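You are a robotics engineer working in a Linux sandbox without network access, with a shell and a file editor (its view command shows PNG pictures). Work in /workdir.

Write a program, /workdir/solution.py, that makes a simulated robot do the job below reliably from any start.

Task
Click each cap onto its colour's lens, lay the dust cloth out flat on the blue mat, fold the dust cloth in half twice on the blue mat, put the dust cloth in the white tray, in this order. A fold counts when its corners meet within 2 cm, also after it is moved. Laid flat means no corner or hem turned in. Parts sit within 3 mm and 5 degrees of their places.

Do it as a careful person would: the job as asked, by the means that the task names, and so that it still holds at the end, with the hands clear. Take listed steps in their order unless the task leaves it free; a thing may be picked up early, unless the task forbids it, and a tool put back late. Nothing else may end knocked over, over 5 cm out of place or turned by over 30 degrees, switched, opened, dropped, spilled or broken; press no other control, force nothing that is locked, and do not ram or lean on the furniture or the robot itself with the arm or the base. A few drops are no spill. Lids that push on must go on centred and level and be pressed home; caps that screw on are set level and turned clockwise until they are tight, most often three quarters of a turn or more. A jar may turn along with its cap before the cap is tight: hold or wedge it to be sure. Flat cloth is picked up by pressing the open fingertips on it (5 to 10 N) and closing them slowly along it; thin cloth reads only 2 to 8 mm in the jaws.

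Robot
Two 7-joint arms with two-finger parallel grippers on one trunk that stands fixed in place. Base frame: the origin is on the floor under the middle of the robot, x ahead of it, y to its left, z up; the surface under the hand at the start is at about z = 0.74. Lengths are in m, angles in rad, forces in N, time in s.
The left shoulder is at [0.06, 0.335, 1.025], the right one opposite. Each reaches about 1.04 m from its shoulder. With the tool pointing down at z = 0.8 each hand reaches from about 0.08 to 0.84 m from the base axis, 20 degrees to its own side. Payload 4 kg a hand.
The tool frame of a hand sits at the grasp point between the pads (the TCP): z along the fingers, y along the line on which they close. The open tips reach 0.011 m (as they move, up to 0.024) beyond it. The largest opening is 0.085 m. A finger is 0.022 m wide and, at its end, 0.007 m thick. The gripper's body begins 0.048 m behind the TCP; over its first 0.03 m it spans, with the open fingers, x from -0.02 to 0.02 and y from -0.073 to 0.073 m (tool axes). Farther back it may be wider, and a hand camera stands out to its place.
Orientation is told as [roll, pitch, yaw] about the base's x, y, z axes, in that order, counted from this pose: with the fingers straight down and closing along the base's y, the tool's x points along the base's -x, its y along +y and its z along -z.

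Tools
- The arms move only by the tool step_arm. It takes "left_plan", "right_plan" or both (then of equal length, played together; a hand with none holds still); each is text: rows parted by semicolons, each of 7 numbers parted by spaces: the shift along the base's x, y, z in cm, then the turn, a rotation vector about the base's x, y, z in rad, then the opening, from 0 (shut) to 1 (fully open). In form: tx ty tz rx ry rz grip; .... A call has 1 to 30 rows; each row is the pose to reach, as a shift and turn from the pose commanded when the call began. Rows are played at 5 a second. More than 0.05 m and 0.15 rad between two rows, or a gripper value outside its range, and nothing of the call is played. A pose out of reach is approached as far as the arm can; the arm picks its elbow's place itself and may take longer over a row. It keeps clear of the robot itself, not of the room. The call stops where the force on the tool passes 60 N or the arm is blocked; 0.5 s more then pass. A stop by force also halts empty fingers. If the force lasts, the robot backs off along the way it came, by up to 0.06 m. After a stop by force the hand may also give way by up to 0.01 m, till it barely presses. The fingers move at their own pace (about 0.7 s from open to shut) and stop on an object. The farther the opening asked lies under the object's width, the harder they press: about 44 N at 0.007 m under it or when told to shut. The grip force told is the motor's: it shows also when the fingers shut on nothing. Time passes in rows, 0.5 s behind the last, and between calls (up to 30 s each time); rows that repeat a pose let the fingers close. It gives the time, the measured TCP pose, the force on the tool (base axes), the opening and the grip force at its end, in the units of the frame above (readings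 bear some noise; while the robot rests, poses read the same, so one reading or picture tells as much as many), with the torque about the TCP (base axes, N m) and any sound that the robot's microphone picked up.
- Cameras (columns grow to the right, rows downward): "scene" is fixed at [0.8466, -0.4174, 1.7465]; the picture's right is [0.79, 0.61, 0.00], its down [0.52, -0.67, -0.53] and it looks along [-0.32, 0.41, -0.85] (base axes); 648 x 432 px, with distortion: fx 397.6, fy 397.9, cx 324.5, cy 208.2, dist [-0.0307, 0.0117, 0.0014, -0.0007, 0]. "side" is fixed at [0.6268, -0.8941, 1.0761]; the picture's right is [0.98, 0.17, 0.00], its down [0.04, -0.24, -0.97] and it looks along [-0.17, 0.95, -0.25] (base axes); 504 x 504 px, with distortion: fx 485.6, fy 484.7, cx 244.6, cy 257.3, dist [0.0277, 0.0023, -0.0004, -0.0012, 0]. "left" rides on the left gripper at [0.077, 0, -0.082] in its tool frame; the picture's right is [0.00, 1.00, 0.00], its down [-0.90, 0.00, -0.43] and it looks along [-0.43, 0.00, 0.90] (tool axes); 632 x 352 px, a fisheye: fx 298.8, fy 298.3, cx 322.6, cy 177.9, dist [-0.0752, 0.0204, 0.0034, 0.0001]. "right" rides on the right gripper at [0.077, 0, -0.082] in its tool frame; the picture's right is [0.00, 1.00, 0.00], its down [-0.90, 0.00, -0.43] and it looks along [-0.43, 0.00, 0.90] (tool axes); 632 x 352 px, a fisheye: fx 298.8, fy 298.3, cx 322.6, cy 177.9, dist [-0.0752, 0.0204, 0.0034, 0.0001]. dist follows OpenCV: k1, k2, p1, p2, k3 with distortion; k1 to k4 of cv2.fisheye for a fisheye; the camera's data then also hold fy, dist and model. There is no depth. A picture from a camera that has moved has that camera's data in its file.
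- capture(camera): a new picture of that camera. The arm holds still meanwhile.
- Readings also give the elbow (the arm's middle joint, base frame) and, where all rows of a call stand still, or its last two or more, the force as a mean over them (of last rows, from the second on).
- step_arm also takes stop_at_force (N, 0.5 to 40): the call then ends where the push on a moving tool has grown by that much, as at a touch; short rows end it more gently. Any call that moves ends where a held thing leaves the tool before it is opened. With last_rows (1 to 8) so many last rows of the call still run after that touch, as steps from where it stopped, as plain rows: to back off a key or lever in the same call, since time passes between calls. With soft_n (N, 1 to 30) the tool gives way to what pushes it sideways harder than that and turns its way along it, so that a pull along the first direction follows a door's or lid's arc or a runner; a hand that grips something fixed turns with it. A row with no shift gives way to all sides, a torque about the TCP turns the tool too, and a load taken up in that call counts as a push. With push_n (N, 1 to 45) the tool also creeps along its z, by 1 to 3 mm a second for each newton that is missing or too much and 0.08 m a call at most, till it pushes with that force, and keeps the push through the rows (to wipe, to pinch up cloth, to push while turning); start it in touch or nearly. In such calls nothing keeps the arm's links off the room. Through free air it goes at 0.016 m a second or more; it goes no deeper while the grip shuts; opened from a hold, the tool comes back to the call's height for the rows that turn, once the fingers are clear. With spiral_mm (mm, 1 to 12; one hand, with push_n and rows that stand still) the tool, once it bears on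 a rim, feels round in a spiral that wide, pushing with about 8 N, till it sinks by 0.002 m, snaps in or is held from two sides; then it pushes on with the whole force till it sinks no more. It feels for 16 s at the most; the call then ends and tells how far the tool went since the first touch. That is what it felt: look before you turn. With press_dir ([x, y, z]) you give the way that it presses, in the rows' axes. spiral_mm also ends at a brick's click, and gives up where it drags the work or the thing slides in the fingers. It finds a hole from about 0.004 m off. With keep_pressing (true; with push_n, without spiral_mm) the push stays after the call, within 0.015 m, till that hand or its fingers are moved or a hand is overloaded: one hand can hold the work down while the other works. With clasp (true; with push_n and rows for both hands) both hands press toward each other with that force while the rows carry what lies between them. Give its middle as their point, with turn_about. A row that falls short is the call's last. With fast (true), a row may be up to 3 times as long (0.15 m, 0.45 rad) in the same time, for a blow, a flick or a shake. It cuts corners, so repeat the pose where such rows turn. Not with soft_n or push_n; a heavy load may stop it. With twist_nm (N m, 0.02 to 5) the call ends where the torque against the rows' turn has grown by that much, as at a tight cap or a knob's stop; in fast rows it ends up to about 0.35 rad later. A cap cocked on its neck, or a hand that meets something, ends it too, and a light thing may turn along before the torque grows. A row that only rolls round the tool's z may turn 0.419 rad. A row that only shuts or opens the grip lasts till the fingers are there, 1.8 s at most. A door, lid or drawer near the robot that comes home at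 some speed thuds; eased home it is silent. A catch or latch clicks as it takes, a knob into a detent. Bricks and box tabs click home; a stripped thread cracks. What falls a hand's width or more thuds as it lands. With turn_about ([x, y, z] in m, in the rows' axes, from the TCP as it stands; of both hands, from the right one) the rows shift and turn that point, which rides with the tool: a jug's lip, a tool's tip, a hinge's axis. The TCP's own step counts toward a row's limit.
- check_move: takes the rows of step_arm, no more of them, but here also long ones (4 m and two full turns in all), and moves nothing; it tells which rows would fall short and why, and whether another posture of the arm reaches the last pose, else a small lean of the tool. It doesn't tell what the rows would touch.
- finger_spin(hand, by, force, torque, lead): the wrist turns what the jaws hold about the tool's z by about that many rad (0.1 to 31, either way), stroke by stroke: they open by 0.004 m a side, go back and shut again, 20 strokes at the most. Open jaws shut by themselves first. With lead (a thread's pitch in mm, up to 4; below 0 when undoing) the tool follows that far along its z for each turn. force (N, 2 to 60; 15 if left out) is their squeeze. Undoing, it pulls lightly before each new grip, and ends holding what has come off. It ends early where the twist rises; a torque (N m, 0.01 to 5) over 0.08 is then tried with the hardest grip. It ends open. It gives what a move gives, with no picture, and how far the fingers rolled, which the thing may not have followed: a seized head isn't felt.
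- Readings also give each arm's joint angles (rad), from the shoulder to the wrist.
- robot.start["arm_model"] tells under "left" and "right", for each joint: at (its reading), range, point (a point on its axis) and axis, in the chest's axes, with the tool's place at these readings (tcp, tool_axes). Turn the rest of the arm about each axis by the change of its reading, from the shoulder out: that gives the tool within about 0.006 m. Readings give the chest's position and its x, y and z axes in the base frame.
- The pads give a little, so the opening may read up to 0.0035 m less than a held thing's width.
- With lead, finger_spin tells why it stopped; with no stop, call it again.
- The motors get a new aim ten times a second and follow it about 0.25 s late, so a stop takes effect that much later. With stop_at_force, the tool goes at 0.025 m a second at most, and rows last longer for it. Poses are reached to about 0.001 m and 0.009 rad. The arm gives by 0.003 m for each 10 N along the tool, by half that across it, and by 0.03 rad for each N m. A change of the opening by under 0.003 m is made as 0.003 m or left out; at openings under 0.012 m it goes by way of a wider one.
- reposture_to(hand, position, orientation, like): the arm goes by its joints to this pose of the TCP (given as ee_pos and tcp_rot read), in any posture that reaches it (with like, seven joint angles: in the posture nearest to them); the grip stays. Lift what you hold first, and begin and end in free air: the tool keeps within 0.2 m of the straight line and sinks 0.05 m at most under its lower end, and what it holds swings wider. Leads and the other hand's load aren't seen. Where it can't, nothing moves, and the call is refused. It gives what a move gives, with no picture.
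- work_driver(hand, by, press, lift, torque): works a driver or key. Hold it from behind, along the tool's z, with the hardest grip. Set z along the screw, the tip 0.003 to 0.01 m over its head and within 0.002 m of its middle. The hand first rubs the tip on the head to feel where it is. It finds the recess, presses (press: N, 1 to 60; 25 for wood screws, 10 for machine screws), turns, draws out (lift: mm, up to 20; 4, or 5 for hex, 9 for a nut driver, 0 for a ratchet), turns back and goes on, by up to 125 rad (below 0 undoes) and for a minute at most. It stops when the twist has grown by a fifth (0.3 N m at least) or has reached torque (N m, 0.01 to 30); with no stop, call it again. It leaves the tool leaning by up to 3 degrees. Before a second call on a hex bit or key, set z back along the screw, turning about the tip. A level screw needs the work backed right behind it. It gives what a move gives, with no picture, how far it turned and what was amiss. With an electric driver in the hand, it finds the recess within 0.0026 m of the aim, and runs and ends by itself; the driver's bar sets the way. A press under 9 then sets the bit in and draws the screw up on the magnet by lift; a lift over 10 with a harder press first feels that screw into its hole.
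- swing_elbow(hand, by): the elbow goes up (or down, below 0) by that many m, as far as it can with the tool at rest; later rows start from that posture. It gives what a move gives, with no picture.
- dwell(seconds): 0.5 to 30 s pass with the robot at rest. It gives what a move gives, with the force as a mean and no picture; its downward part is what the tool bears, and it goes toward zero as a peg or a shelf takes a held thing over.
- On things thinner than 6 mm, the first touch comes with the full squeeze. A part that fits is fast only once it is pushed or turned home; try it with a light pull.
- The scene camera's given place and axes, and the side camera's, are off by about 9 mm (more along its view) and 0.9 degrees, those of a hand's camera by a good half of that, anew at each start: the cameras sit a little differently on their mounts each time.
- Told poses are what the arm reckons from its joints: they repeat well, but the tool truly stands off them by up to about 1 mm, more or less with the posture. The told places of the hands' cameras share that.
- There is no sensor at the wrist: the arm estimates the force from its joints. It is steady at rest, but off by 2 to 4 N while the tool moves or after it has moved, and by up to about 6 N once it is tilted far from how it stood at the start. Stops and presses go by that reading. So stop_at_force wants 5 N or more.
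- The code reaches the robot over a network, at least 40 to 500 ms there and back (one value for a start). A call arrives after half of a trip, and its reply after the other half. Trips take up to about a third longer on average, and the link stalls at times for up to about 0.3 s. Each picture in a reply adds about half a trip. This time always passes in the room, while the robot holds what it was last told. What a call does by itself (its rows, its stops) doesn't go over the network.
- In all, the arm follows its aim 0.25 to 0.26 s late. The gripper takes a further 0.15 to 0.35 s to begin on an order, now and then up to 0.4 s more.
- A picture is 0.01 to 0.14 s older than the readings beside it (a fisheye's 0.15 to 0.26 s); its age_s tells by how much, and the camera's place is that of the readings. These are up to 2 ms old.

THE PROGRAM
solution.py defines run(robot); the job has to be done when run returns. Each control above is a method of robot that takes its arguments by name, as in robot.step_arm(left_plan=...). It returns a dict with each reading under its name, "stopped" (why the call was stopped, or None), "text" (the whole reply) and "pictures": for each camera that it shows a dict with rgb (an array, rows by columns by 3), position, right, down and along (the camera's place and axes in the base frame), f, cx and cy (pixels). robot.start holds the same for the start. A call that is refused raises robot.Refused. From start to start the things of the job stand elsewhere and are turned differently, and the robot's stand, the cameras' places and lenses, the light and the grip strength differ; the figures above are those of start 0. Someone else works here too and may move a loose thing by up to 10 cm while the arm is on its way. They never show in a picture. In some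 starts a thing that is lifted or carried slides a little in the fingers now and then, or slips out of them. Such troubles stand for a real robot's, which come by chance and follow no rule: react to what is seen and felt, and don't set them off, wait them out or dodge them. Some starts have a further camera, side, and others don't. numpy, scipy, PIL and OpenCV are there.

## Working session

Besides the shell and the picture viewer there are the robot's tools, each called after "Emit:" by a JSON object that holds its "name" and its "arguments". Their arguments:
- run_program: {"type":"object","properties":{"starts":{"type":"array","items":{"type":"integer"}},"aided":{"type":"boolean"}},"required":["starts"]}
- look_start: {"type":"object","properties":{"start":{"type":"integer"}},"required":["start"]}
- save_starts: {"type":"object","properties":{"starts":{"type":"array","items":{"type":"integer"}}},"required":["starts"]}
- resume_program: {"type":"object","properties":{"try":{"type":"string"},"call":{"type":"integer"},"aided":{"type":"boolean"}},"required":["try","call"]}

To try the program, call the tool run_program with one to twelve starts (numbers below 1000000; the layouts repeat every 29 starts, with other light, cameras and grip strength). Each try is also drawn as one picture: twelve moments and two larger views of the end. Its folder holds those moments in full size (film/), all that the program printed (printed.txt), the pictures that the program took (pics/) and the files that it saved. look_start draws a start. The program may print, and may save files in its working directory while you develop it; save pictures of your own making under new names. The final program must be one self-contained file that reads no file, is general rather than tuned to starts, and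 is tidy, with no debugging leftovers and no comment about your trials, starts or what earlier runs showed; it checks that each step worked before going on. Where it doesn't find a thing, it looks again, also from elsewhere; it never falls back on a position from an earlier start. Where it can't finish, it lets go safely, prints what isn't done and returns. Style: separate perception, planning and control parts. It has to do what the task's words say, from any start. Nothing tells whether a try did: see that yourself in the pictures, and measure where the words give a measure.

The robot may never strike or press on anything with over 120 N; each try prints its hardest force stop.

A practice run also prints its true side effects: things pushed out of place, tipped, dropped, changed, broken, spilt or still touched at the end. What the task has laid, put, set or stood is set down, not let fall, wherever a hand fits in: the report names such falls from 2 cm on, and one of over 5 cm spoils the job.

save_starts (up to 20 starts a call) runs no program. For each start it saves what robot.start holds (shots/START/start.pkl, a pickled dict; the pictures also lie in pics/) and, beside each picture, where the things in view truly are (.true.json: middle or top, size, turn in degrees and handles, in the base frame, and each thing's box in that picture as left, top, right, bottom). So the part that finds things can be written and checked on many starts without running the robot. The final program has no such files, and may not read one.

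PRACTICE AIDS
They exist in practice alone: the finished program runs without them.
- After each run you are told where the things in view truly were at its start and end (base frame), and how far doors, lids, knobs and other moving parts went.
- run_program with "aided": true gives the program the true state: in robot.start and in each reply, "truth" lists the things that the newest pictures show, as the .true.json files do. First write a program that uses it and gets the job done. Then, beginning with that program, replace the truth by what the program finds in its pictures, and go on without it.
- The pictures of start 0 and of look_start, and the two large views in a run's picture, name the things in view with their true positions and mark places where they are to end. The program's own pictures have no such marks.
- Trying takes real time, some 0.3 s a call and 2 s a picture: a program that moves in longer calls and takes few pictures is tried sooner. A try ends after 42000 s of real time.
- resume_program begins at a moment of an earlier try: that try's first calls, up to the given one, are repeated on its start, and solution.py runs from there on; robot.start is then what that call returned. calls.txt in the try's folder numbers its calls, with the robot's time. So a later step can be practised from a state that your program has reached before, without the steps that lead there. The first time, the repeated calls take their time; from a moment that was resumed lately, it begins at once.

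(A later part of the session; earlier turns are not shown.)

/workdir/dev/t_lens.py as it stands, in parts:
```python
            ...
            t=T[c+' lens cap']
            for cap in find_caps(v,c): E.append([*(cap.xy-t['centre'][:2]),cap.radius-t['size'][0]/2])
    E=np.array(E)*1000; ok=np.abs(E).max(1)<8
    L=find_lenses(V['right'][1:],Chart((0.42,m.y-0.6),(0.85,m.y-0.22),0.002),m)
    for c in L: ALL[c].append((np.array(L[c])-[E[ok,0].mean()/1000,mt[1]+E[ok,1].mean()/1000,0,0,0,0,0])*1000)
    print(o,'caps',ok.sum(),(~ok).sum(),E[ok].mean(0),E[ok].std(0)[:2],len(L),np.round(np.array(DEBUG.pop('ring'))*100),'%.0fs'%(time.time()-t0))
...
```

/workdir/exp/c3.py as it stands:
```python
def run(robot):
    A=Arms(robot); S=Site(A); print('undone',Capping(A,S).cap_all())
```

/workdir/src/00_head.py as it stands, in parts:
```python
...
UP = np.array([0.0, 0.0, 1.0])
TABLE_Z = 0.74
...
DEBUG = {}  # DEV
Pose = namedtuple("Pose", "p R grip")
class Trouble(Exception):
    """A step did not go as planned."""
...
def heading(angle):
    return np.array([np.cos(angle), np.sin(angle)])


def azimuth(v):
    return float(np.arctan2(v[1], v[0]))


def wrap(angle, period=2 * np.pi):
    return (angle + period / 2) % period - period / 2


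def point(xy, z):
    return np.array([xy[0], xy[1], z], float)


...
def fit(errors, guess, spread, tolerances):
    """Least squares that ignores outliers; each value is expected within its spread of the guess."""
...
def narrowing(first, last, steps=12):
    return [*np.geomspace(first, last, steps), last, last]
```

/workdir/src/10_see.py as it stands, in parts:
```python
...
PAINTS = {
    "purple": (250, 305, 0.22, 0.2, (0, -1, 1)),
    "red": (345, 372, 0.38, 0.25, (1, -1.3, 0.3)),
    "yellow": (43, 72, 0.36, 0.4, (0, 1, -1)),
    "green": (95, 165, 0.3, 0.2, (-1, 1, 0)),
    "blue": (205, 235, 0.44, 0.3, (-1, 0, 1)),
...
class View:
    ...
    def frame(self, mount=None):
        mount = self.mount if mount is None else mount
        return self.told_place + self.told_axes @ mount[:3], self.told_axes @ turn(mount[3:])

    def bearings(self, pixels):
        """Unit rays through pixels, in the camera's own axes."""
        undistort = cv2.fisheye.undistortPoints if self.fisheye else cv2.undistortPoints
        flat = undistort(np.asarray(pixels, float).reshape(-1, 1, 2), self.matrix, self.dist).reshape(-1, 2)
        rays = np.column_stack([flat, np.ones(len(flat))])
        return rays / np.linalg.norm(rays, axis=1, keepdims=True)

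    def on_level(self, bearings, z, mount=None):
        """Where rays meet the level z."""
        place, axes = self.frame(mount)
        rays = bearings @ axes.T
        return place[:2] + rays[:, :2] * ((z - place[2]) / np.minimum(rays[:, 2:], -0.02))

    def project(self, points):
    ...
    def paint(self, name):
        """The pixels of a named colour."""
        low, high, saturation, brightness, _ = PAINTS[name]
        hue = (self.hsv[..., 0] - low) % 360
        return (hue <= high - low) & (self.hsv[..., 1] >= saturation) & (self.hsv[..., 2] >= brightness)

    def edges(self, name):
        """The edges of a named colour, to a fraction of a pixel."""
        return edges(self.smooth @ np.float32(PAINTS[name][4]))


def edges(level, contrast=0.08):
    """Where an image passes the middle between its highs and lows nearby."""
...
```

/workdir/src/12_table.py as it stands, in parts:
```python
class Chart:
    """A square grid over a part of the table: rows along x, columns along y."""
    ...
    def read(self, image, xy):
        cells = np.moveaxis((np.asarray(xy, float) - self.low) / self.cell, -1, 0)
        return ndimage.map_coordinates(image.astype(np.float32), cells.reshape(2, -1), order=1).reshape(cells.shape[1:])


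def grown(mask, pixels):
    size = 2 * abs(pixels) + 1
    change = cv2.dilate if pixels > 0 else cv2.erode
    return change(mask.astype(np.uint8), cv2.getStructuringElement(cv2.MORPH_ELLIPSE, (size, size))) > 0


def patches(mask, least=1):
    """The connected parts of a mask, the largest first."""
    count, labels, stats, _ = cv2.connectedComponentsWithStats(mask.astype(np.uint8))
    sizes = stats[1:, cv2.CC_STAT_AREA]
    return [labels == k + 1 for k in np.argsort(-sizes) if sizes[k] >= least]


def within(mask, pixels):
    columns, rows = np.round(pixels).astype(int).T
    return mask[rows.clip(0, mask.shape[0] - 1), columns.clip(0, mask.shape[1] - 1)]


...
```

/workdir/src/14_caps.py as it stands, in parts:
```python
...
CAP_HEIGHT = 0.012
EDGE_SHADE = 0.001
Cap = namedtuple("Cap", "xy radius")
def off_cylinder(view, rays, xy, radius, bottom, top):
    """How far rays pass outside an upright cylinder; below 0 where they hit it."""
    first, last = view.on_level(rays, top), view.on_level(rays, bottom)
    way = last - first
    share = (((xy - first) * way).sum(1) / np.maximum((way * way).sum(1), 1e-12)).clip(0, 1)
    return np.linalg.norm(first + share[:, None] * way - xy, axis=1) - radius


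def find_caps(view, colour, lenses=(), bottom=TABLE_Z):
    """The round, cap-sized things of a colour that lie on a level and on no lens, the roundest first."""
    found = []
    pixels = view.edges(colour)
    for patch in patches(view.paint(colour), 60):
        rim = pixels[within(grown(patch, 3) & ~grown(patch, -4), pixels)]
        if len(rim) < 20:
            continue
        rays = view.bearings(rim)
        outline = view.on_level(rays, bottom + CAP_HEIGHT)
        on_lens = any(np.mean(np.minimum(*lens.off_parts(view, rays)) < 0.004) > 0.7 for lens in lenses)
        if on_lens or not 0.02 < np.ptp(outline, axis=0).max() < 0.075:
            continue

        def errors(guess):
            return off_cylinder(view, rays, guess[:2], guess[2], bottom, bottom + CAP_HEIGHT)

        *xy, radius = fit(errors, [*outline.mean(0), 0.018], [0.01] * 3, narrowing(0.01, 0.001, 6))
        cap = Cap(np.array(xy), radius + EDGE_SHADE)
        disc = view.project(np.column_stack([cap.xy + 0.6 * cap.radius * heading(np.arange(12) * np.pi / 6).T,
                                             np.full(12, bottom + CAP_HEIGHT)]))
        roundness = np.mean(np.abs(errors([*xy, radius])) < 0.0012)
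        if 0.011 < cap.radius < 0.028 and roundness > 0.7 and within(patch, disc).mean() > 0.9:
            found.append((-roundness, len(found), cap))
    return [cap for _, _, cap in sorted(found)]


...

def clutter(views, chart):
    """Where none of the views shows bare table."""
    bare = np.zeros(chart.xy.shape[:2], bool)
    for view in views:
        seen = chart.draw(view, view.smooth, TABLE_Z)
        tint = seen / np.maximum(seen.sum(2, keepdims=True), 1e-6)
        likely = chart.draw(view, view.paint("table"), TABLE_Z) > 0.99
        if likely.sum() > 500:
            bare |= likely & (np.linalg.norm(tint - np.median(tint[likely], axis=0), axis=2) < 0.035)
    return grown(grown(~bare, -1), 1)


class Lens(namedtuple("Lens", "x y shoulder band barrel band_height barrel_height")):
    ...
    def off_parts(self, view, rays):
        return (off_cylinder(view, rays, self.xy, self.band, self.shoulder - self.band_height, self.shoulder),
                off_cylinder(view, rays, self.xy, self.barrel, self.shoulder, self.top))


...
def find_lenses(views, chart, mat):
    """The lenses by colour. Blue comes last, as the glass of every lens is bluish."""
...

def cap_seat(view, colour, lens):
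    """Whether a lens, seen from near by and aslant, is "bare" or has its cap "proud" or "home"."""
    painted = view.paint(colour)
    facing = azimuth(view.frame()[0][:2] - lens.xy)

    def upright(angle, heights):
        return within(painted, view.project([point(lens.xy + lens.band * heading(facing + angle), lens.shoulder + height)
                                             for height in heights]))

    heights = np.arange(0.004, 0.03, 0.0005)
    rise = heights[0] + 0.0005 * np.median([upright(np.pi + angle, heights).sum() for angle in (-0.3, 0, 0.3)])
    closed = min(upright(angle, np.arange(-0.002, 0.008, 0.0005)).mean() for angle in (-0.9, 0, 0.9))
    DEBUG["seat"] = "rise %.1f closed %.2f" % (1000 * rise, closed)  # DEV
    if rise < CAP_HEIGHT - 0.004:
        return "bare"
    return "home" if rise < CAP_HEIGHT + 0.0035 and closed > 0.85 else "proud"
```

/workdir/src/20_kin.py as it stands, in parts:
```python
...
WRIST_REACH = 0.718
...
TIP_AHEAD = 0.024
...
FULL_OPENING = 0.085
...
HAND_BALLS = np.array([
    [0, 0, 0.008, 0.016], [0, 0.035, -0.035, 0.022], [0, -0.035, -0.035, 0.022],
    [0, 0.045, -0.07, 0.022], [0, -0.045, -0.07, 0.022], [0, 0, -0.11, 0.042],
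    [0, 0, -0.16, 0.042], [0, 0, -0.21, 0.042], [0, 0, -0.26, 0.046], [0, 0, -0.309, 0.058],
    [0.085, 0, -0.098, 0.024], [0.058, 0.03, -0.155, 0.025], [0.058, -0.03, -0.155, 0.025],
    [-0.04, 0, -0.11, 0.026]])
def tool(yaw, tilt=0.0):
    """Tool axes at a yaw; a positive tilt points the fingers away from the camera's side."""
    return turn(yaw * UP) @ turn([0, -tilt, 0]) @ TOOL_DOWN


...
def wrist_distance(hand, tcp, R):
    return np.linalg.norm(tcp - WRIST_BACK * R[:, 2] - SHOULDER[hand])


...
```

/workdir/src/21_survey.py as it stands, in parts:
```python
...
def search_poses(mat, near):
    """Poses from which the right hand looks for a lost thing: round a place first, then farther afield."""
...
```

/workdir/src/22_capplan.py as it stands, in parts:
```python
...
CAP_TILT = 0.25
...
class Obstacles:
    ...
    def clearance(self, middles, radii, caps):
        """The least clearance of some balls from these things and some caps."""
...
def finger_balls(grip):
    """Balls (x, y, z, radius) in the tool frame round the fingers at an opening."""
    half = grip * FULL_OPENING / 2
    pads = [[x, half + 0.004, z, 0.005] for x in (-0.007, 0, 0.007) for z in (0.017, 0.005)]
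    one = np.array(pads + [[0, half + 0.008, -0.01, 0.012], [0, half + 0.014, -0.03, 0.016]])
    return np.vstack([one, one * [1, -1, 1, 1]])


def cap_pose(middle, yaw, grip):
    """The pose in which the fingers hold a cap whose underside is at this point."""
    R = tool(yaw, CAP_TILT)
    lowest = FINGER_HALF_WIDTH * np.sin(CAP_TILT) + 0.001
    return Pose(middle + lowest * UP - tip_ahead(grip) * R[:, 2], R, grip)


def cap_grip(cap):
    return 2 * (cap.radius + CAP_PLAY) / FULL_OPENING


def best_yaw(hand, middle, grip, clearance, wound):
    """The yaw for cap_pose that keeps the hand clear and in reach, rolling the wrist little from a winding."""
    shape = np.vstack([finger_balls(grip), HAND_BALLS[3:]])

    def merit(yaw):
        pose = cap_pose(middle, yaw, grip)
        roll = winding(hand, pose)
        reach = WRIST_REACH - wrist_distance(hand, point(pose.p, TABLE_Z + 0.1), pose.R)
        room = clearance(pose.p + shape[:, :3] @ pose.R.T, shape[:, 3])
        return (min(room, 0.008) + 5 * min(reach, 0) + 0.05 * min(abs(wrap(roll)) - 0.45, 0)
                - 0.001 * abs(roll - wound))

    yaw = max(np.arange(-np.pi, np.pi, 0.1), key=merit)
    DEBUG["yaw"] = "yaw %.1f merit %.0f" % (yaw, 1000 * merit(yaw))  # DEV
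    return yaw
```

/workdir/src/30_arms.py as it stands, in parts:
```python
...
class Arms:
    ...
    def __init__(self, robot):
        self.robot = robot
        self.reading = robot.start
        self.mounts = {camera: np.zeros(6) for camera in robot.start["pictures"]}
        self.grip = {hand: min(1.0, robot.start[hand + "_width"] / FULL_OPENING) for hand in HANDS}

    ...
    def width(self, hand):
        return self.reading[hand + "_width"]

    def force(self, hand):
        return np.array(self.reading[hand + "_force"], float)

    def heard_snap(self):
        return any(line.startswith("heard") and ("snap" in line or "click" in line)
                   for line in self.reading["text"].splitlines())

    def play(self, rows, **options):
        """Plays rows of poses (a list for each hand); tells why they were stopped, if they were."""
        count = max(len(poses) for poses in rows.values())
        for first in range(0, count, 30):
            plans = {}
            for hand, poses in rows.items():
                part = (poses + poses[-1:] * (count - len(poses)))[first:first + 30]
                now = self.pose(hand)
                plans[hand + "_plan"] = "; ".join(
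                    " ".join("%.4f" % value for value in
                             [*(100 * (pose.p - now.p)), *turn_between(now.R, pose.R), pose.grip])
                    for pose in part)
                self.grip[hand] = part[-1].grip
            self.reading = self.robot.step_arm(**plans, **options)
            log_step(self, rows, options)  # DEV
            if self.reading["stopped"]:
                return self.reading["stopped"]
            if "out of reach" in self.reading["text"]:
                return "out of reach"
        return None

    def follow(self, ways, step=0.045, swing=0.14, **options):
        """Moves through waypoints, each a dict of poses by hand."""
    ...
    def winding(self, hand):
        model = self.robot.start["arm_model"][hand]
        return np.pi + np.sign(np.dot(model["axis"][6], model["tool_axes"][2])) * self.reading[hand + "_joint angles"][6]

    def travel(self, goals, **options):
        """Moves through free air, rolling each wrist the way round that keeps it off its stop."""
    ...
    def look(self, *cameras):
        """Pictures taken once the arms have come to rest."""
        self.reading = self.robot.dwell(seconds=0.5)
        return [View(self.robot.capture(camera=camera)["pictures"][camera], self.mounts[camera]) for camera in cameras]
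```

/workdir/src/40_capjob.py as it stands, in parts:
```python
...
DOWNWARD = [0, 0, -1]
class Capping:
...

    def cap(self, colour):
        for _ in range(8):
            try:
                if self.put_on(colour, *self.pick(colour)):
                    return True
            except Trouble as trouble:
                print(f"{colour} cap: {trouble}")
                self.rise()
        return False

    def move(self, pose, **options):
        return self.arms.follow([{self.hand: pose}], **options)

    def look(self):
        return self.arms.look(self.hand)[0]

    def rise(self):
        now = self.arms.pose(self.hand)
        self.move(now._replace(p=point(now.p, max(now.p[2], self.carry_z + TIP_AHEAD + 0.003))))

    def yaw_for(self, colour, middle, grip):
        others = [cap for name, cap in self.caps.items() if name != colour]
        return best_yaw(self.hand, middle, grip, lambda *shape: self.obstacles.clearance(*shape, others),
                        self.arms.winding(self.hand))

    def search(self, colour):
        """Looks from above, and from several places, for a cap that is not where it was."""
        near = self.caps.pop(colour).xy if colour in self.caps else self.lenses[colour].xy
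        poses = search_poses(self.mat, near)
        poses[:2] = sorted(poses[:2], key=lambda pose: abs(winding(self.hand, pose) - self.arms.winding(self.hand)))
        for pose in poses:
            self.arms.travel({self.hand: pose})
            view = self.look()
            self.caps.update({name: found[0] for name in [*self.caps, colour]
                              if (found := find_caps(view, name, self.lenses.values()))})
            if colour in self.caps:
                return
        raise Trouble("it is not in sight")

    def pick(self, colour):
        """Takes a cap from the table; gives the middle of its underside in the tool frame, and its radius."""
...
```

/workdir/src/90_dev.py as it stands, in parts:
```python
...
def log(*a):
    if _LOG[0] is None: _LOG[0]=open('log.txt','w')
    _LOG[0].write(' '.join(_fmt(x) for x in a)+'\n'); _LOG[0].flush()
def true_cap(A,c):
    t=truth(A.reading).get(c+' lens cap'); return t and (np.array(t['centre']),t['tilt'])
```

View /workdir/v/m1.png

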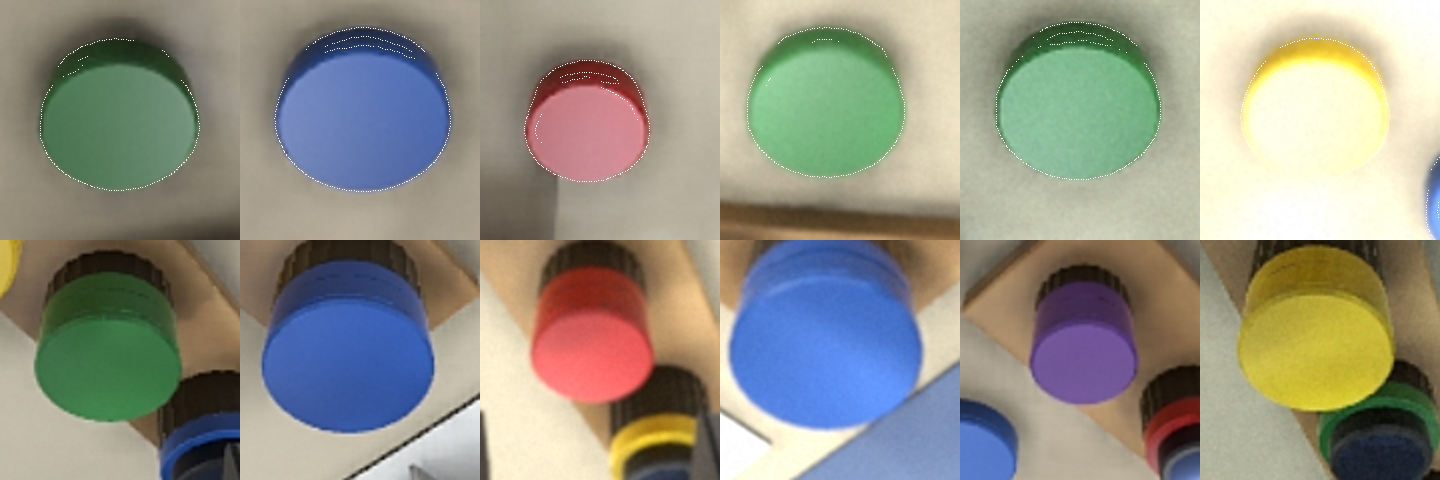

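```bash
cd /workdir && python3 - <<'E'
s=open('src/10_see.py').read()
s=s.replace('"purple": (250, 305, 0.22,','"purple": (250, 310, 0.16,').replace('"red": (345, 372, 0.38,','"red": (340, 372, 0.25,').replace('"green": (95, 165, 0.3, 0.2,','"green": (100, 170, 0.18, 0.15,')
open('src/10_see.py','w').write(s)
s=open('src/14_caps.py').read()
a=s.index('def find_caps'); b=s.index('def clutter')
s=s[:a]+'''def fit_cap(view, colour, pixels, middle, radius, play):
    """The cap at a known level whose outline some edge pixels follow, and how much of it they cover."""
    rays = view.bearings(pixels)

    def errors(guess):
        return off_cylinder(view, rays, guess[:2], guess[2], middle[2], middle[2] + CAP_HEIGHT)

    found = fit(errors, [*middle[:2], radius], [0.01, 0.01, play], narrowing(0.008, 0.0008, 8))
    on_outline = view.on_level(rays[np.abs(errors(found)) < 0.001], middle[2] + CAP_HEIGHT / 2) - found[:2]
    sectors = np.bincount((np.arctan2(*on_outline.T) % (2 * np.pi) * 12 / np.pi).astype(int), minlength=24)
    return Cap(found[:2], found[2] + EDGE_SHADE), np.mean(sectors >= 2)


def find_caps(view, colour, lenses):
    """The round, cap-sized things of a colour that lie on the table, the roundest first."""
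    found = []
    pixels = view.edges(colour)
    for patch in patches(view.paint(colour), 60):
        patch = ndimage.binary_fill_holes(patch)
        rim = pixels[within(grown(patch, 3) & ~grown(patch, -3), pixels)]
        if len(rim) < 30:
            continue
        rays = view.bearings(rim)
        outline = view.on_level(rays, TABLE_Z + CAP_HEIGHT)
        on_lens = any(np.mean(np.minimum(*lens.off_parts(view, rays)) < 0.004) > 0.5 for lens in lenses)
        if on_lens or not 0.02 < np.ptp(outline, axis=0).max() < 0.075:
            continue
        cap, covered = fit_cap(view, colour, rim, point(outline.mean(0), TABLE_Z), 0.018, 0.01)
        if 0.012 < cap.radius < 0.025 and covered > 0.7:
            found.append((-covered, len(found), cap))
    return [cap for _, _, cap in sorted(found)]


def cap_near(view, colour, middle, radius):
    """Where a cap is that should have the middle of its underside near a point, or None."""
    def near(pixels, margin):
        rays = view.bearings(pixels)
        return pixels[off_cylinder(view, rays, middle[:2], radius, middle[2], middle[2] + CAP_HEIGHT) < margin]

    painted = near(np.argwhere(view.paint(colour))[:, ::-1], 0) if view.paint(colour).any() else []
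    rim = near(view.edges(colour), 0.01)
    if len(painted) < 200 or len(rim) < 60:
        return None
    cap, covered = fit_cap(view, colour, rim, middle, radius - EDGE_SHADE, 0.0003)
    DEBUG["held"] = "%d %.2f" % (len(painted), covered)  # DEV
    return point(cap.xy, middle[2]) if covered > 0.35 else None


'''+s[b:]
s=s.replace("def fit_cap(view, colour, pixels","def fit_cap(view, pixels").replace("fit_cap(view, colour, rim","fit_cap(view, rim")
a=s.index('def cap_seat')
s=s[:a]+'''def cap_seat(view, colour, lens):
    """Whether a lens, seen from near by and aslant, is "bare" or has its cap "proud" or "home"."""
    top = cap_near(view, colour, point(lens.xy, lens.shoulder), lens.band)
    facing = azimuth(view.frame()[0][:2] - lens.xy)

    def flank(angle):
        heights = lens.shoulder + np.arange(-0.002, 0.009, 0.0005)
        side = lens.xy + lens.band * heading(facing + angle)
        values = ndimage.uniform_filter1d(within(view.brightness, view.project([point(side, z) for z in heights])), 3)
        return values.min() / values.max()

    lid = view.project([point(lens.xy + 0.5 * lens.band * heading(k), lens.top + 0.003) for k in range(6)])
    bright, closed = np.median(within(view.brightness, lid)), [flank(angle) for angle in (-0.8, 0, 0.8)]
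    DEBUG["seat"] = (top is not None and top[:2] - lens.xy, "bright %.2f closed %.2f %.2f %.2f" % (bright, *closed))  # DEV
    if top is None or max(closed) < 0.5 and bright < 0.6:
        return "bare"
    return "home" if min(closed) > 0.5 else "proud"

'''
open('src/14_caps.py','w').write(s)

s=open('src/22_capplan.py').read()
a=s.index('def best_yaw')
s=s[:a]+'''def pressing_pose(top, yaw):
    """The pose with the shut fingertips flat on a point."""
    return Pose(top + TIP_AHEAD * UP, tool(yaw), 0)


def best_yaw(hand, pose_at, clearance, wound):
    """The yaw whose pose keeps the hand clear and in reach, and rolls the wrist little from a winding."""
    def merit(yaw):
        pose = pose_at(yaw)
        shape = np.vstack([finger_balls(pose.grip), HAND_BALLS[3:]])
        roll = winding(hand, pose)
        reach = WRIST_REACH - wrist_distance(hand, point(pose.p, TABLE_Z + 0.1), pose.R)
        room = clearance(pose.p + shape[:, :3] @ pose.R.T, shape[:, 3])
        return (min(room, 0.008) + 5 * min(reach, 0) + 0.05 * min(abs(wrap(roll)) - 0.45, 0)
                - 0.001 * abs(roll - wound))

    yaw = max(np.arange(-np.pi, np.pi, 0.1), key=merit)
    DEBUG["yaw"] = "yaw %.1f merit %.0f" % (yaw, 1000 * merit(yaw))  # DEV
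    return yaw

'''
open('src/22_capplan.py','w').write(s)

s=open('src/30_arms.py').read()
a=s.index('    def heard_snap'); b=s.index('    def play(')
s=s[:a]+'''    def note(self, reading):
        self.reading = reading
        self.snaps += any(line.startswith("heard") and ("snap" in line or "click" in line)
                          for line in reading["text"].splitlines())
        return reading

'''+s[b:]
s=s.replace("self.reading = self.robot.step_arm(**plans, **options)","self.note(self.robot.step_arm(**plans, **options))").replace("self.reading = self.robot.dwell(seconds=0.5)","self.note(self.robot.dwell(seconds=0.5))")
s=s.replace("        self.reading = robot.start\n","        self.reading = robot.start\n        self.snaps = 0\n")
open('src/30_arms.py','w').write(s)

s=open('src/40_capjob.py').read()
a=s.index('    def cap(self')
s=s[:a]+'''    def cap(self, colour):
        for _ in range(8):
            try:
                self.put_on(colour, self.pick(colour))
                return True
            except Trouble as trouble:
                print(f"{colour} cap: {trouble}")
                self.rise()
        return False

    def move(self, pose, **options):
        return self.arms.follow([{self.hand: pose}], **options)

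    def set_grip(self, grip):
        self.move(self.arms.pose(self.hand)._replace(grip=grip))

    def look(self):
        return self.arms.look(self.hand)[0]

    def rise(self):
        now = self.arms.pose(self.hand)
        self.move(now._replace(p=point(now.p, max(now.p[2], self.carry_z + TIP_AHEAD + 0.003))))

    def yaw_for(self, colour, pose_at):
        others = [cap for name, cap in self.caps.items() if name != colour]
        return best_yaw(self.hand, pose_at, lambda *shape: self.obstacles.clearance(*shape, others),
                        self.arms.winding(self.hand))

    def search(self, colour):
        """Looks from above, and from several places, for a cap that is not where it was."""
        self.rise()
        near = self.caps.pop(colour).xy if colour in self.caps else self.lenses[colour].xy
        poses = search_poses(self.mat, near)
        poses[:2] = sorted(poses[:2], key=lambda pose: abs(winding(self.hand, pose) - self.arms.winding(self.hand)))
        for pose in poses:
            self.arms.travel({self.hand: pose})
            view = self.look()
            self.caps.update({name: found[0] for name in [*self.caps, colour]
                              if (found := find_caps(view, name, self.lenses.values()))})
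            if colour in self.caps:
                return
        raise Trouble("it is not in sight")

    def pick(self, colour):
        """Takes a cap from the table; gives the middle of its underside in the tool frame."""
        if colour not in self.caps:
            self.search(colour)
        cap = self.caps[colour]
        grip, middle = cap_grip(cap), point(cap.xy, TABLE_Z)
        yaw = self.yaw_for(colour, lambda yaw: cap_pose(middle, yaw, grip))
        log(colour, cap, DEBUG["yaw"])  # DEV
        self.arms.travel({self.hand: cap_pose(point(cap.xy, self.carry_z), yaw, grip)})
        offset = self.grasp(colour, middle, yaw)
        if offset is None:
            self.search(colour)
            raise Trouble("it was not between the fingers")
        self.rise()
        return offset

    def grasp(self, colour, middle, yaw):
        """Lowers the open fingers round a cap and shuts them if it is still there."""
        cap = self.caps[colour]
        down = cap_pose(middle, yaw, 2 * cap.radius / FULL_OPENING)._replace(grip=cap_grip(cap))
        self.move(down._replace(p=down.p + 0.025 * UP))
        self.move(down, stop_at_force=8)
        middle = middle + max(0, self.arms.pose(self.hand).p[2] - down.p[2] - 0.001) * UP
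        there = cap_near(self.look(), colour, middle, cap.radius)
        log(" grasp", middle, there, DEBUG.get("held"))  # DEV
        if there is None or np.linalg.norm(there - middle) > 0.005:
            return None
        self.set_grip(0)
        there = cap_near(self.look(), colour, middle, cap.radius)
        if there is None or abs(self.arms.width(self.hand) - 2 * cap.radius) > 0.004:
            self.set_grip(down.grip)
            return None
        pose = self.arms.pose(self.hand)
        return (there - pose.p) @ pose.R

    def put_on(self, colour, offset):
        """Carries the held cap to its lens and clicks it on."""
        lens, cap = self.lenses[colour], self.caps[colour]
        grip = cap_grip(cap)
        R = tool(self.yaw_for(colour, lambda yaw: cap_pose(point(lens.xy, lens.top + 0.015), yaw, grip)), CAP_TILT)
        above = point(lens.xy, self.carry_z)
        self.arms.travel({self.hand: Pose(above - R @ offset, R, 0)})
        there = cap_near(self.look(), colour, above, cap.radius)
        log(" carry", DEBUG["yaw"], "slid", there is not None and there - above, DEBUG["held"], self.arms.width(self.hand))  # DEV
        if self.arms.width(self.hand) < cap.radius:
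            self.search(colour)
            raise Trouble("it left the fingers on the way")
        if there is None or np.linalg.norm(there - above) > 0.0035:
            self.put_back(colour, offset)
            raise Trouble("it has slid in the fingers")
        snaps = self.arms.snaps
        if not self.seat(lens, R, offset):
            self.put_back(colour, offset)
            raise Trouble("it did not find its seat")
        self.set_grip(grip)
        self.rise()
        if self.arms.snaps == snaps:
            self.press_home(colour)
        seat = cap_seat(self.look(), colour, lens)
        log(" seat", self.arms.snaps - snaps, seat, DEBUG["seat"], true_cap(self.arms, colour))  # DEV
        if seat == "home" or seat == "proud" and self.arms.snaps > snaps:
            del self.caps[colour]
        elif seat == "proud":
            self.take_off(colour)
            raise Trouble("it sat askew")
        else:
            self.search(colour)
            raise Trouble("it is not on its lens")

    def seat(self, lens, R, offset):
        """Feels for the barrel with the held cap; tells whether the cap has sunk over it."""
        for _ in range(2):
            self.move(Pose(point(lens.xy, lens.top + 0.003) - R @ offset, R, 0))
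            self.arms.play({self.hand: [self.arms.pose(self.hand)] * 12}, push_n=14, press_dir=DOWNWARD, spiral_mm=5)
            depth = lens.top - (self.arms.pose(self.hand).p + R @ offset)[2]
            log(" push depth %.4f" % depth, self.arms.force(self.hand)[2], [l[-28:] for l in self.arms.reading["text"].splitlines() if "went since" in l], str(self.arms.reading["stopped"])[30:75])  # DEV
            if depth > 0.005:
                return True
        return False

    def put_back(self, colour, offset):
        """Sets the held cap down where it was first taken from, which levels it again."""
        self.rise()
        middle, grip = point(self.caps[colour].xy, TABLE_Z), cap_grip(self.caps[colour])
        R = tool(self.yaw_for(colour, lambda yaw: cap_pose(middle, yaw, grip)), CAP_TILT)
        self.arms.travel({self.hand: Pose(point(middle, self.carry_z) - R @ offset, R, 0)})
        self.move(Pose(middle + 0.025 * UP - R @ offset, R, 0))
        self.move(Pose(middle - 0.004 * UP - R @ offset, R, 0), stop_at_force=8)
        self.set_grip(grip)
        self.search(colour)

    def take_off(self, colour):
        """Lifts a cap that sits askew off its lens and sets it down."""
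        lens, grip = self.lenses[colour], cap_grip(self.caps[colour])
        middle = point(lens.xy, lens.shoulder + 0.004)
        pose = cap_pose(middle, self.yaw_for(colour, lambda yaw: cap_pose(middle + 0.025 * UP, yaw, grip)), grip)
        self.arms.travel({self.hand: pose._replace(p=pose.p + 0.04 * UP)})
        self.move(pose, stop_at_force=8)
        self.set_grip(0)
        self.put_back(colour, (middle - pose.p) @ pose.R)

    def press_home(self, colour):
        """Presses on a cap with the shut fingertips, harder each time, till it snaps."""
        lens, snaps = self.lenses[colour], self.arms.snaps
        top = point(lens.xy, lens.shoulder + CAP_HEIGHT + 0.002)
        yaw = self.yaw_for(colour, lambda yaw: pressing_pose(top + 0.015 * UP, yaw))
        self.set_grip(0)
        self.arms.travel({self.hand: pressing_pose(top + 0.015 * UP, yaw)})
        self.move(pressing_pose(top - 0.01 * UP, yaw), stop_at_force=8)
        self.arms.play({self.hand: [self.arms.pose(self.hand)] * 10}, push_n=45, press_dir=DOWNWARD, keep_pressing=True)
        log(" press", self.arms.snaps - snaps, self.arms.force(self.hand) / 1000, self.arms.pose(self.hand).p - top)  # DEV
        if self.arms.snaps == snaps:
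            now = self.arms.pose(self.hand)
            self.arms.follow([{self.hand: now._replace(p=now.p - 0.0035 * UP)}], step=0.001)
            log(" more", self.arms.snaps - snaps, self.arms.force(self.hand) / 1000, self.arms.pose(self.hand).p - top)  # DEV
        self.move(pressing_pose(top + 0.02 * UP, yaw))
        self.move(cap_pose(top + 0.025 * UP, yaw, 1))

'''
open('src/40_capjob.py','w').write(s)
E
sed -i 's/find_caps(v,c)/find_caps(v,c,L.values())/' dev/t_lens.py; python3 - <<'E'
s=open('/workdir/dev/t_lens.py').read()
l="    L=find_lenses(V['right'][1:],Chart((0.42,m.y-0.6),(0.85,m.y-0.22),0.002),m)\n"
s=s.replace(l,'').replace("    E=[]\n",l+"    E=[]\n"); open('/workdir/dev/t_lens.py','w').write(s)
E
python3 dev/t_lens.py | sed 's/.*caps/caps/'; ./mk.sh exp/c3.py
```

```text
caps 13 0 [ 0.3 -2.6 -0.2] [0.4 0.4] 5 [49. 55. 63. 36. 15.] 4s
caps 18 0 [-1.5  0.2  0.1] [0.5 0.5] 5 [51. 54. 53. 30. 20.] 4s
caps 12 0 [ 1.3 -0.8  0.1] [0.4 0.4] 5 [47. 56. 63. 34. 15.] 4s
caps 14 0 [ 0.4 -0.8 -0.1] [0.6 0.6] 5 [43. 55. 66. 49. 21.] 4s
caps 17 0 [-0.9 -0.8  0.1] [0.3 0.3] 5 [37. 48. 39. 20. 15.] 4s
caps 17 0 [ 1.7  0.2 -0.2] [0.5 0.7] 5 [44. 54. 64. 24. 17.] 3s
caps 17 0 [-1.1 -1.6 -0.1] [0.4 0.4] 5 [45. 54. 59. 38. 20.] 4s
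caps 17 0 [0.2 0.7 0. ] [0.6 0.4] 5 [47. 55. 55. 26. 17.] 4s
caps 15 0 [-0.6  0.4  0.1] [0.4 0.7] 5 [42. 49. 45. 27. 15.] 3s
caps 16 0 [-0.1  1.9 -0.1] [0.5 0.6] 5 [46. 54. 53. 28. 17.] 3s
caps 13 0 [-0.  -0.1 -0. ] [0.4 0.3] 5 [47. 59. 52. 35. 26.] 4s
caps 13 0 [ 0.1 -0.4 -0. ] [0.6 0.4] 5 [41. 52. 50. 24. 15.] 3s
purple [ 502.8 -309.7  768.4   14.     9.6    6.5   10. ] [0.4 0.3 0.6 0.1 0.1 0.2 0. ] [0.8 0.7 1.1 0.1 0.4 0.4 0. ]
red [ 554.9 -309.6  775.3   16.1   11.7    5.8    9.6] [0.3 0.3 0.7 0.1 0.1 0.1 0.1] [0.5 0.8 1.5 0.1 0.4 0.2 0.1]
yellow [ 611.  -309.6  783.1   18.3   13.7    5.7    9. ] [0.3 0.3 0.8 0.1 0.1 0.1 0.2] [0.4 0.8 1.3 0.2 0.4 0.2 0.3]
green [ 670.3 -309.6  770.7   20.    15.9    5.9    9.7] [0.3 0.4 0.8 0.1 0.1 0.2 0.2] [0.7 0.7 1.7 0.1 0.2 0.4 0.4]
blue [ 733.7 -309.8  778.7   22.    17.9    6.    10. ] [0.5 0.6 1.  0.1 0.2 0.2 0. ] [1.1 1.1 2.5 0.3 0.6 0.5 0.1]
```

Emit:
{"name": "run_program", "arguments": {"starts": [1,16,11], "aided": true}}

```text
start 1: the program ran to its end; ended at 254 s after 130 calls; force stops 0; side effects: none; picture: runs/046_start1/film.png
truly, at the start (base frame, m): purple lens cap middle [0.628, -0.434, 0.746], turned 169.0 degrees; red lens cap middle [0.605, -0.488, 0.746], turned 172.0 degrees; yellow lens cap middle [0.453, -0.407, 0.746], turned 108.0 degrees; green lens cap middle [0.717, -0.48, 0.746], turned 87.0 degrees; blue lens cap middle [0.522, -0.451, 0.746], turned 7.0 degrees; dust cloth middle [0.711, -0.026, 0.751], its own corners [[0.548, -0.199, 0.743], [0.708, -0.161, 0.743], [0.881, 0.137, 0.761], [0.736, 0.1, 0.743]], 39% lying open; blue mat top [0.675, -0.06, 0.742], turned -90.0 degrees; white tray top [0.643, 0.329, 0.744], turned -85.0 degrees; chamber cover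 middle [0.58, -0.62, 0.757], turned -90.0 degrees
truly, at the end (base frame, m): purple lens cap middle [0.503, -0.37, 0.776], turned -140.0 degrees; red lens cap middle [0.555, -0.37, 0.782], turned 134.0 degrees; yellow lens cap middle [0.611, -0.37, 0.79], turned 107.0 degrees; green lens cap middle [0.67, -0.37, 0.778], turned 52.0 degrees; blue lens cap middle [0.733, -0.37, 0.786], turned 90.0 degrees; dust cloth middle [0.711, -0.026, 0.751], its own corners [[0.548, -0.199, 0.743], [0.708, -0.161, 0.743], [0.881, 0.137, 0.761], [0.736, 0.1, 0.743]], 39% lying open; blue mat top [0.675, -0.06, 0.742], turned -90.0 degrees; white tray top [0.643, 0.329, 0.744], turned -85.0 degrees; microscope leaflet middle [0.901, -0.54, 0.873], turned 90.0 degrees; scrap tray middle [0.72, -0.62, 0.751], turned -90.0 degrees; white tray middle [0.643, 0.329, 0.755], turned -85.0 degrees; chamber cover middle [0.58, -0.62, 0.757], turned -90.0 degrees; cage eyepiece middle [1.16, -0.413, 0.766], turned 90.0 degrees; yellow patch plug middle [1.137, -0.193, 0.746], turned 90.0 degrees
undone []

start 16: the program ran to its end; ended at 220 s after 130 calls; force stops 0; side effects: none; picture: runs/046_start16/film.png
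truly, at the start (base frame, m): purple lens cap middle [0.706, -0.499, 0.746], turned -89.0 degrees; red lens cap middle [0.452, -0.415, 0.746], turned -119.0 degrees; yellow lens cap middle [0.492, -0.471, 0.746], turned -95.0 degrees; green lens cap middle [0.705, -0.439, 0.746], turned -173.0 degrees; blue lens cap middle [0.552, -0.482, 0.746], turned 83.0 degrees; dust cloth middle [0.701, -0.036, 0.751], its own corners [[0.581, -0.241, 0.743], [0.729, -0.167, 0.743], [0.83, 0.16, 0.762], [0.697, 0.092, 0.743]], 38% lying open; blue mat top [0.675, -0.06, 0.742], turned -90.0 degrees; white tray top [0.58, 0.315, 0.744], turned -90.0 degrees; chamber cover middle [0.58, -0.62, 0.757], turned -90.0 degrees; white tray middle [0.58, 0.315, 0.755], turned -90.0 degrees; scrap tray middle [0.72, -0.62, 0.751], turned -90.0 degrees
truly, at the end (base frame, m): purple lens cap middle [0.503, -0.37, 0.776], turned -66.0 degrees; red lens cap middle [0.555, -0.37, 0.782], turned -142.0 degrees; yellow lens cap middle [0.611, -0.37, 0.79], turned -78.0 degrees; green lens cap middle [0.67, -0.37, 0.778], turned 153.0 degrees; blue lens cap middle [0.733, -0.37, 0.786], turned 170.0 degrees; dust cloth middle [0.701, -0.036, 0.751], its own corners [[0.581, -0.241, 0.743], [0.729, -0.167, 0.743], [0.83, 0.16, 0.762], [0.697, 0.092, 0.743]], 38% lying open; blue mat top [0.675, -0.06, 0.742], turned -90.0 degrees; white tray top [0.58, 0.315, 0.744], turned -90.0 degrees; microscope leaflet middle [0.901, -0.54, 0.873], turned 90.0 degrees; scrap tray middle [0.72, -0.62, 0.751], turned -90.0 degrees; white tray middle [0.58, 0.315, 0.755], turned -90.0 degrees; chamber cover middle [0.58, -0.62, 0.757], turned -90.0 degrees
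undone []

start 11: the program ran to its end; ended at 233 s after 136 calls; force stops 0; side effects: none; picture: runs/046_start11/film.png
truly, at the start (base frame, m): purple lens cap middle [0.668, -0.382, 0.746], turned -58.0 degrees; red lens cap middle [0.583, -0.361, 0.746], turned -135.0 degrees; yellow lens cap middle [0.457, -0.303, 0.746], turned 86.0 degrees; green lens cap middle [0.515, -0.344, 0.746], turned 5.0 degrees; blue lens cap middle [0.478, -0.424, 0.746], turned -132.0 degrees; dust cloth middle [0.643, 0.032, 0.751], its own corners [[0.534, -0.18, 0.743], [0.676, -0.097, 0.743], [0.76, 0.236, 0.761], [0.631, 0.159, 0.743]], 38% lying open; blue mat top [0.675, 0.04, 0.742], turned -90.0 degrees; white tray top [0.603, 0.418, 0.744], turned -91.0 degrees; chamber cover middle [0.58, -0.52, 0.757], turned -90.0 degrees; scrap tray middle [0.72, -0.52, 0.751], turned -90.0 degrees; white tray middle [0.603, 0.418, 0.755], turned -91.0 degrees
truly, at the end (base frame, m): purple lens cap middle [0.503, -0.27, 0.776], turned -36.0 degrees; red lens cap middle [0.555, -0.27, 0.782], turned -120.0 degrees; yellow lens cap middle [0.611, -0.27, 0.79], turned 66.0 degrees; green lens cap middle [0.67, -0.27, 0.778], turned 35.0 degrees; blue lens cap middle [0.733, -0.27, 0.786], turned -59.0 degrees; dust cloth middle [0.643, 0.032, 0.751], its own corners [[0.534, -0.18, 0.743], [0.676, -0.097, 0.743], [0.76, 0.236, 0.761], [0.631, 0.159, 0.743]], 38% lying open; blue mat top [0.675, 0.04, 0.742], turned -90.0 degrees; white tray top [0.603, 0.418, 0.744], turned -91.0 degrees; microscope leaflet middle [0.901, -0.44, 0.873], turned 90.0 degrees; scrap tray middle [0.72, -0.52, 0.751], turned -90.0 degrees; white tray middle [0.603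, 0.418, 0.755], turned -91.0 degrees; chamber cover middle [0.58, -0.52, 0.757], turned -90.0 degrees; eyepiece cover middle [1.075, -0.38, 0.746], turned 90.0 degrees; cage eyepiece middle [1.16, -0.313, 0.766], turned 90.0 degrees; draw tube middle [1.16, -0.375, 0.773], turned 90.0 degrees; yellow patch plug middle [1.137, -0.093, 0.746], turned 90.0 degrees
undone []
```

```bash
cd /workdir && for d in runs/046*; do echo == $d; cut -c1-150 $d/log.txt | head -42; done
```

```text
== runs/046_start1
purple ([626 -434] 0.0141) yaw -1.5 merit 7
 grasp [626 -434 740] [627 -434 740] 1657 0.67
 carry yaw -0.6 merit 7 slid [0.5 1.9 0.0] 2603 0.75 0.0279
 push depth 0.0081 0.6000 (: [0.0001, -0.0002, -0.0052]) : it sank and bears again, or is held from tw
  STEP t=56.9 stopped in row 1 (right hand): the force on the tool changed by as much as was asked; the commanded pose now l  r [0.5018, -0.3699, 0.80
 press 1 [-12.7 1.0 46] [0.6 -0.6 22]
 seat 1 home ([1.4 -0.9] bright 1.05 closed 0.91 0.98 0.91) ([503 -370 776] 0)
red ([604 -488] 0.0162) yaw -1.7 merit 8
 grasp [604 -488 740] [605 -488 740] 3444 0.96
 carry yaw -2.4 merit 7 slid [0.8 -0.7 0.0] 3662 0.88 0.0319
 push depth 0.0088 10.6000 (h: [0.0016, 0.0006, -0.0006]) 
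  STEP t=108.9 stopped in row 1 (right hand): the force on the tool changed by as much as was asked; the commanded pose now l  r [0.5534, -0.3696, 0.8
 press 1 [-14.6 2.8 46] [-0.1 -0.2 21]
 seat 1 home ([0.5 -0.8] bright 1.00 closed 0.88 0.97 0.96) ([555 -370 782] 0)
yellow ([451 -406] 0.0183) yaw -2.4 merit 8
 grasp [451 -406 740] [452 -406 740] 3652 0.79
 carry yaw -2.4 merit 8 slid [0.7 0.4 0.0] 4598 0.96 0.0355
 push depth 0.0090 -0.8000 ( [-0.0006, -0.0001, -0.0013]) : it sank and bears again, or is held from tw
 seat 1 home ([0.2 -0.2] bright 1.15 closed 0.93 0.93 0.96) ([611 -370 790] 0)
green ([716 -480] 0.0199) yaw -1.8 merit 7
 grasp [716 -480 740] [716 -481 740] 4621 0.62
 carry yaw -2.4 merit 7 slid [-0.4 0.9 0.0] 5332 0.83 0.0401
 push depth 0.0091 5.7000 ( [-0.0003, -0.0003, -0.0006]) 
  STEP t=191.1 stopped in row 1 (right hand): the force on the tool changed by as much as was asked; the commanded pose now l  r [0.6694, -0.3699, 0.8
 press 1 [-17.4 0.7 44] [0.2 -0.4 21]
 seat 1 home ([-0.0 -0.3] bright 0.63 closed 0.85 0.88 0.96) ([670 -370 778] 0)
blue ([521 -451] 0.0222) yaw -2.1 merit 8
 grasp [521 -451 740] [522 -451 740] 6004 0.96
 carry yaw -0.6 merit 7 slid [0.7 2.1 0.0] 5845 0.92 0.0435
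 push depth 0.0082 7.4000 (: [-0.0001, -0.001, -0.0005]) 
  STEP t=246.9 stopped in row 1 (right hand): the force on the tool changed by as much as was asked; the commanded pose now l  r [0.7321, -0.3694, 0.8
 press 1 [-23 1.0 46] [-0.2 0.0 22]
 seat 1 home ([0.6 -1.4] bright 0.81 closed 0.95 0.95 0.93) ([733 -370 786] 0)
== runs/046_start11
purple ([668 -383] 0.0140) yaw -0.6 merit 8
 grasp [668 -383 740] [668 -382 740] 3162 0.92
 carry yaw -0.2 merit 8 slid [1.1 0.8 0.0] 3097 0.92 0.0277
 push depth 0.0078 -0.7000 (h: [-0.0006, 0.0006, 0.0001]) : it sank and bears again, or is held from tw
  STEP t=49.1 stopped in row 1 (right hand): the force on the tool changed by as much as was asked; the commanded pose now l  r [0.5039, -0.271, 0.807
 press 1 [-9.4 -2.6 45] [0.9 -0.7 22]
 seat 1 home ([0.8 -0.3] bright 0.89 closed 0.92 0.88 0.94) ([503 -270 776] 0)
red ([583 -362] 0.0162) yaw -0.8 merit 8
 grasp [583 -362 740] [583 -361 740] 4087 0.96
 carry yaw -0.5 merit 8 slid [-1.1 0.4 0.0] 4020 1.00 0.0319
 push depth 0.0086 6.2000 ( [-0.0004, -0.0005, -0.0004]) 
  STEP t=91.5 stopped in row 1 (right hand): the force on the tool changed by as much as was asked; the commanded pose now l  r [0.5556, -0.2707, 0.81
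 press 1 [-13.7 -0.7 45] [0.5 0.0 21]
 seat 1 home ([0.5 0.2] bright 0.99 closed 0.95 0.82 0.94) ([555 -270 782] 0)
yellow ([457 -304] 0.0183) yaw -0.0 merit 8
 grasp [457 -304 740] [457 -304 740] 4490 1.00
 carry yaw -0.3 merit 8 slid [-0.1 0.9 0.0] 4810 0.96 0.0361
 push depth 0.0085 7.3000 (: [-0.0008, 0.0003, -0.0051]) 
  STEP t=135.8 stopped in row 1 (right hand): the force on the tool changed by as much as was asked; the commanded pose now l  r [0.6116, -0.2705, 0.8
 press 1 [-16.0 -1.5 46] [-0.0 -0.2 21]
 seat 1 home ([-0.3 0.7] bright 1.18 closed 0.97 0.92 0.96) ([611 -270 790] 0)
green ([515 -345] 0.0200) yaw -1.2 merit 8
 grasp [515 -345 740] [515 -344 740] 6233 0.96
 carry yaw -0.7 merit 7 slid [-0.5 -0.2 0.0] 6260 1.00 0.0399
 push depth 0.0093 7.7000 (: [-0.0013, 0.0011, -0.0052]) 
  STEP t=181.6 stopped in row 1 (right hand): the force on the tool changed by as much as was asked; the commanded pose now l  r [0.6707, -0.271, 0.80
 press 1 [-18.1 -2.8 45] [0.3 0.0 21]
 seat 1 home ([0.3 0.1] bright 0.78 closed 0.96 0.89 0.91) ([670 -270 778] 0)
blue ([477 -424] 0.0220) yaw -2.0 merit 7
 grasp [477 -424 740] [478 -424 740] 6604 1.00
 carry yaw -0.7 merit 7 slid [-1.5 0.6 0.0] 6744 1.00 0.0441
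 push depth 0.0088 5.3000 (h: [-0.001, 0.0004, -0.0049]) 
  STEP t=227.1 stopped in row 1 (right hand): the force on the tool changed by as much as was asked; the commanded pose now l  r [0.7342, -0.2716, 0.8
 press 1 [-21 -1.6 45] [0.5 -0.6 22]
 seat 1 home ([-0.1 -0.1] bright 0.91 closed 0.96 0.93 0.93) ([733 -270 786] 0)
== runs/046_start16
purple ([707 -500] 0.0140) yaw -1.0 merit 8
 grasp [707 -500 740] [707 -499 740] 3089 0.96
 carry yaw -0.6 merit 8 slid [0.9 -0.1 0.0] 2894 0.75 0.0282
 push depth 0.0067 -0.4000 (h: [0.0002, -0.0008, 0.0002]) : it sank and bears again, or is held from tw
  STEP t=55.4 stopped in row 1 (right hand): the force on the tool changed by as much as was asked; the commanded pose now l  r [0.5044, -0.3695, 0.80
 press 1 [-12.8 0.4 45] [0.6 0.6 23]
 seat 1 home ([-1.2 4.5] bright 1.03 closed 0.97 0.90 0.89) ([503 -370 776] 0)
red ([453 -414] 0.0159) yaw -2.0 merit 7
 grasp [453 -414 740] [454 -414 740] 3764 0.88
 carry yaw -2.4 merit 8 slid [1.3 1.5 0.0] 3607 0.83 0.0320
 push depth 0.0073 10.1000 (: [0.0014, -0.0001, -0.0003]) 
  STEP t=102.5 stopped in row 1 (right hand): the force on the tool changed by as much as was asked; the commanded pose now l  r [0.5563, -0.3699, 0.8
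 press 1 [-12.7 0.3 44] [-0.0 -0.2 23]
 seat 1 home ([-0.2 -1.1] bright 0.98 closed 0.99 0.97 0.97) ([555 -370 782] 0)
yellow ([493 -471] 0.0182) yaw -2.8 merit 7
 grasp [493 -471 740] [494 -471 740] 4816 1.00
 carry yaw -2.5 merit 8 slid [-0.6 -1.4 0.0] 4616 0.92 0.0355
 push depth 0.0077 -1.0000 (: [-0.0003, -0.0003, -0.001]) : it sank and bears again, or is held from tw
 seat 1 home ([-0.3 -0.3] bright 1.01 closed 0.94 0.91 0.94) ([611 -370 790] 0)
green ([707 -439] 0.0199) yaw -1.8 merit 7
 grasp [707 -439 740] [707 -439 740] 4540 0.75
 carry yaw -2.4 merit 7 slid [1.6 0.5 0.0] 5516 0.96 0.0397
 push depth 0.0074 0.3000 (: [-0.0005, -0.0002, -0.006]) : it sank and bears again, or is held from tw
  STEP t=166.9 stopped in row 1 (right hand): the force on the tool changed by as much as was asked; the commanded pose now l  r [0.6714, -0.3696, 0.8
 press 1 [-17.8 1.9 45] [-0.2 -0.0 23]
 seat 1 home ([-1.1 -0.6] bright 0.67 closed 0.93 0.87 0.93) ([670 -370 778] 0)
blue ([554 -481] 0.0219) yaw -2.2 merit 8
 grasp [554 -481 740] [554 -481 740] 5506 0.92
 carry yaw -0.7 merit 7 slid [0.3 -1.2 0.0] 6072 0.96 0.0442
 push depth 0.0087 -0.8000 (: [-0.0026, 0.0021, -0.0078]) : it sank and bears again, or is held from tw
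  STEP t=212.5 stopped in row 1 (right hand): the force on the tool changed by as much as was asked; the commanded pose now l  r [0.7346, -0.3702, 0.8
 press 1 [-20 -0.3 45] [-0.8 0.2 22]
 seat 1 home ([-0.9 -0.3] bright 0.89 closed 0.98 0.96 0.89) ([733 -370 786] 0)
```

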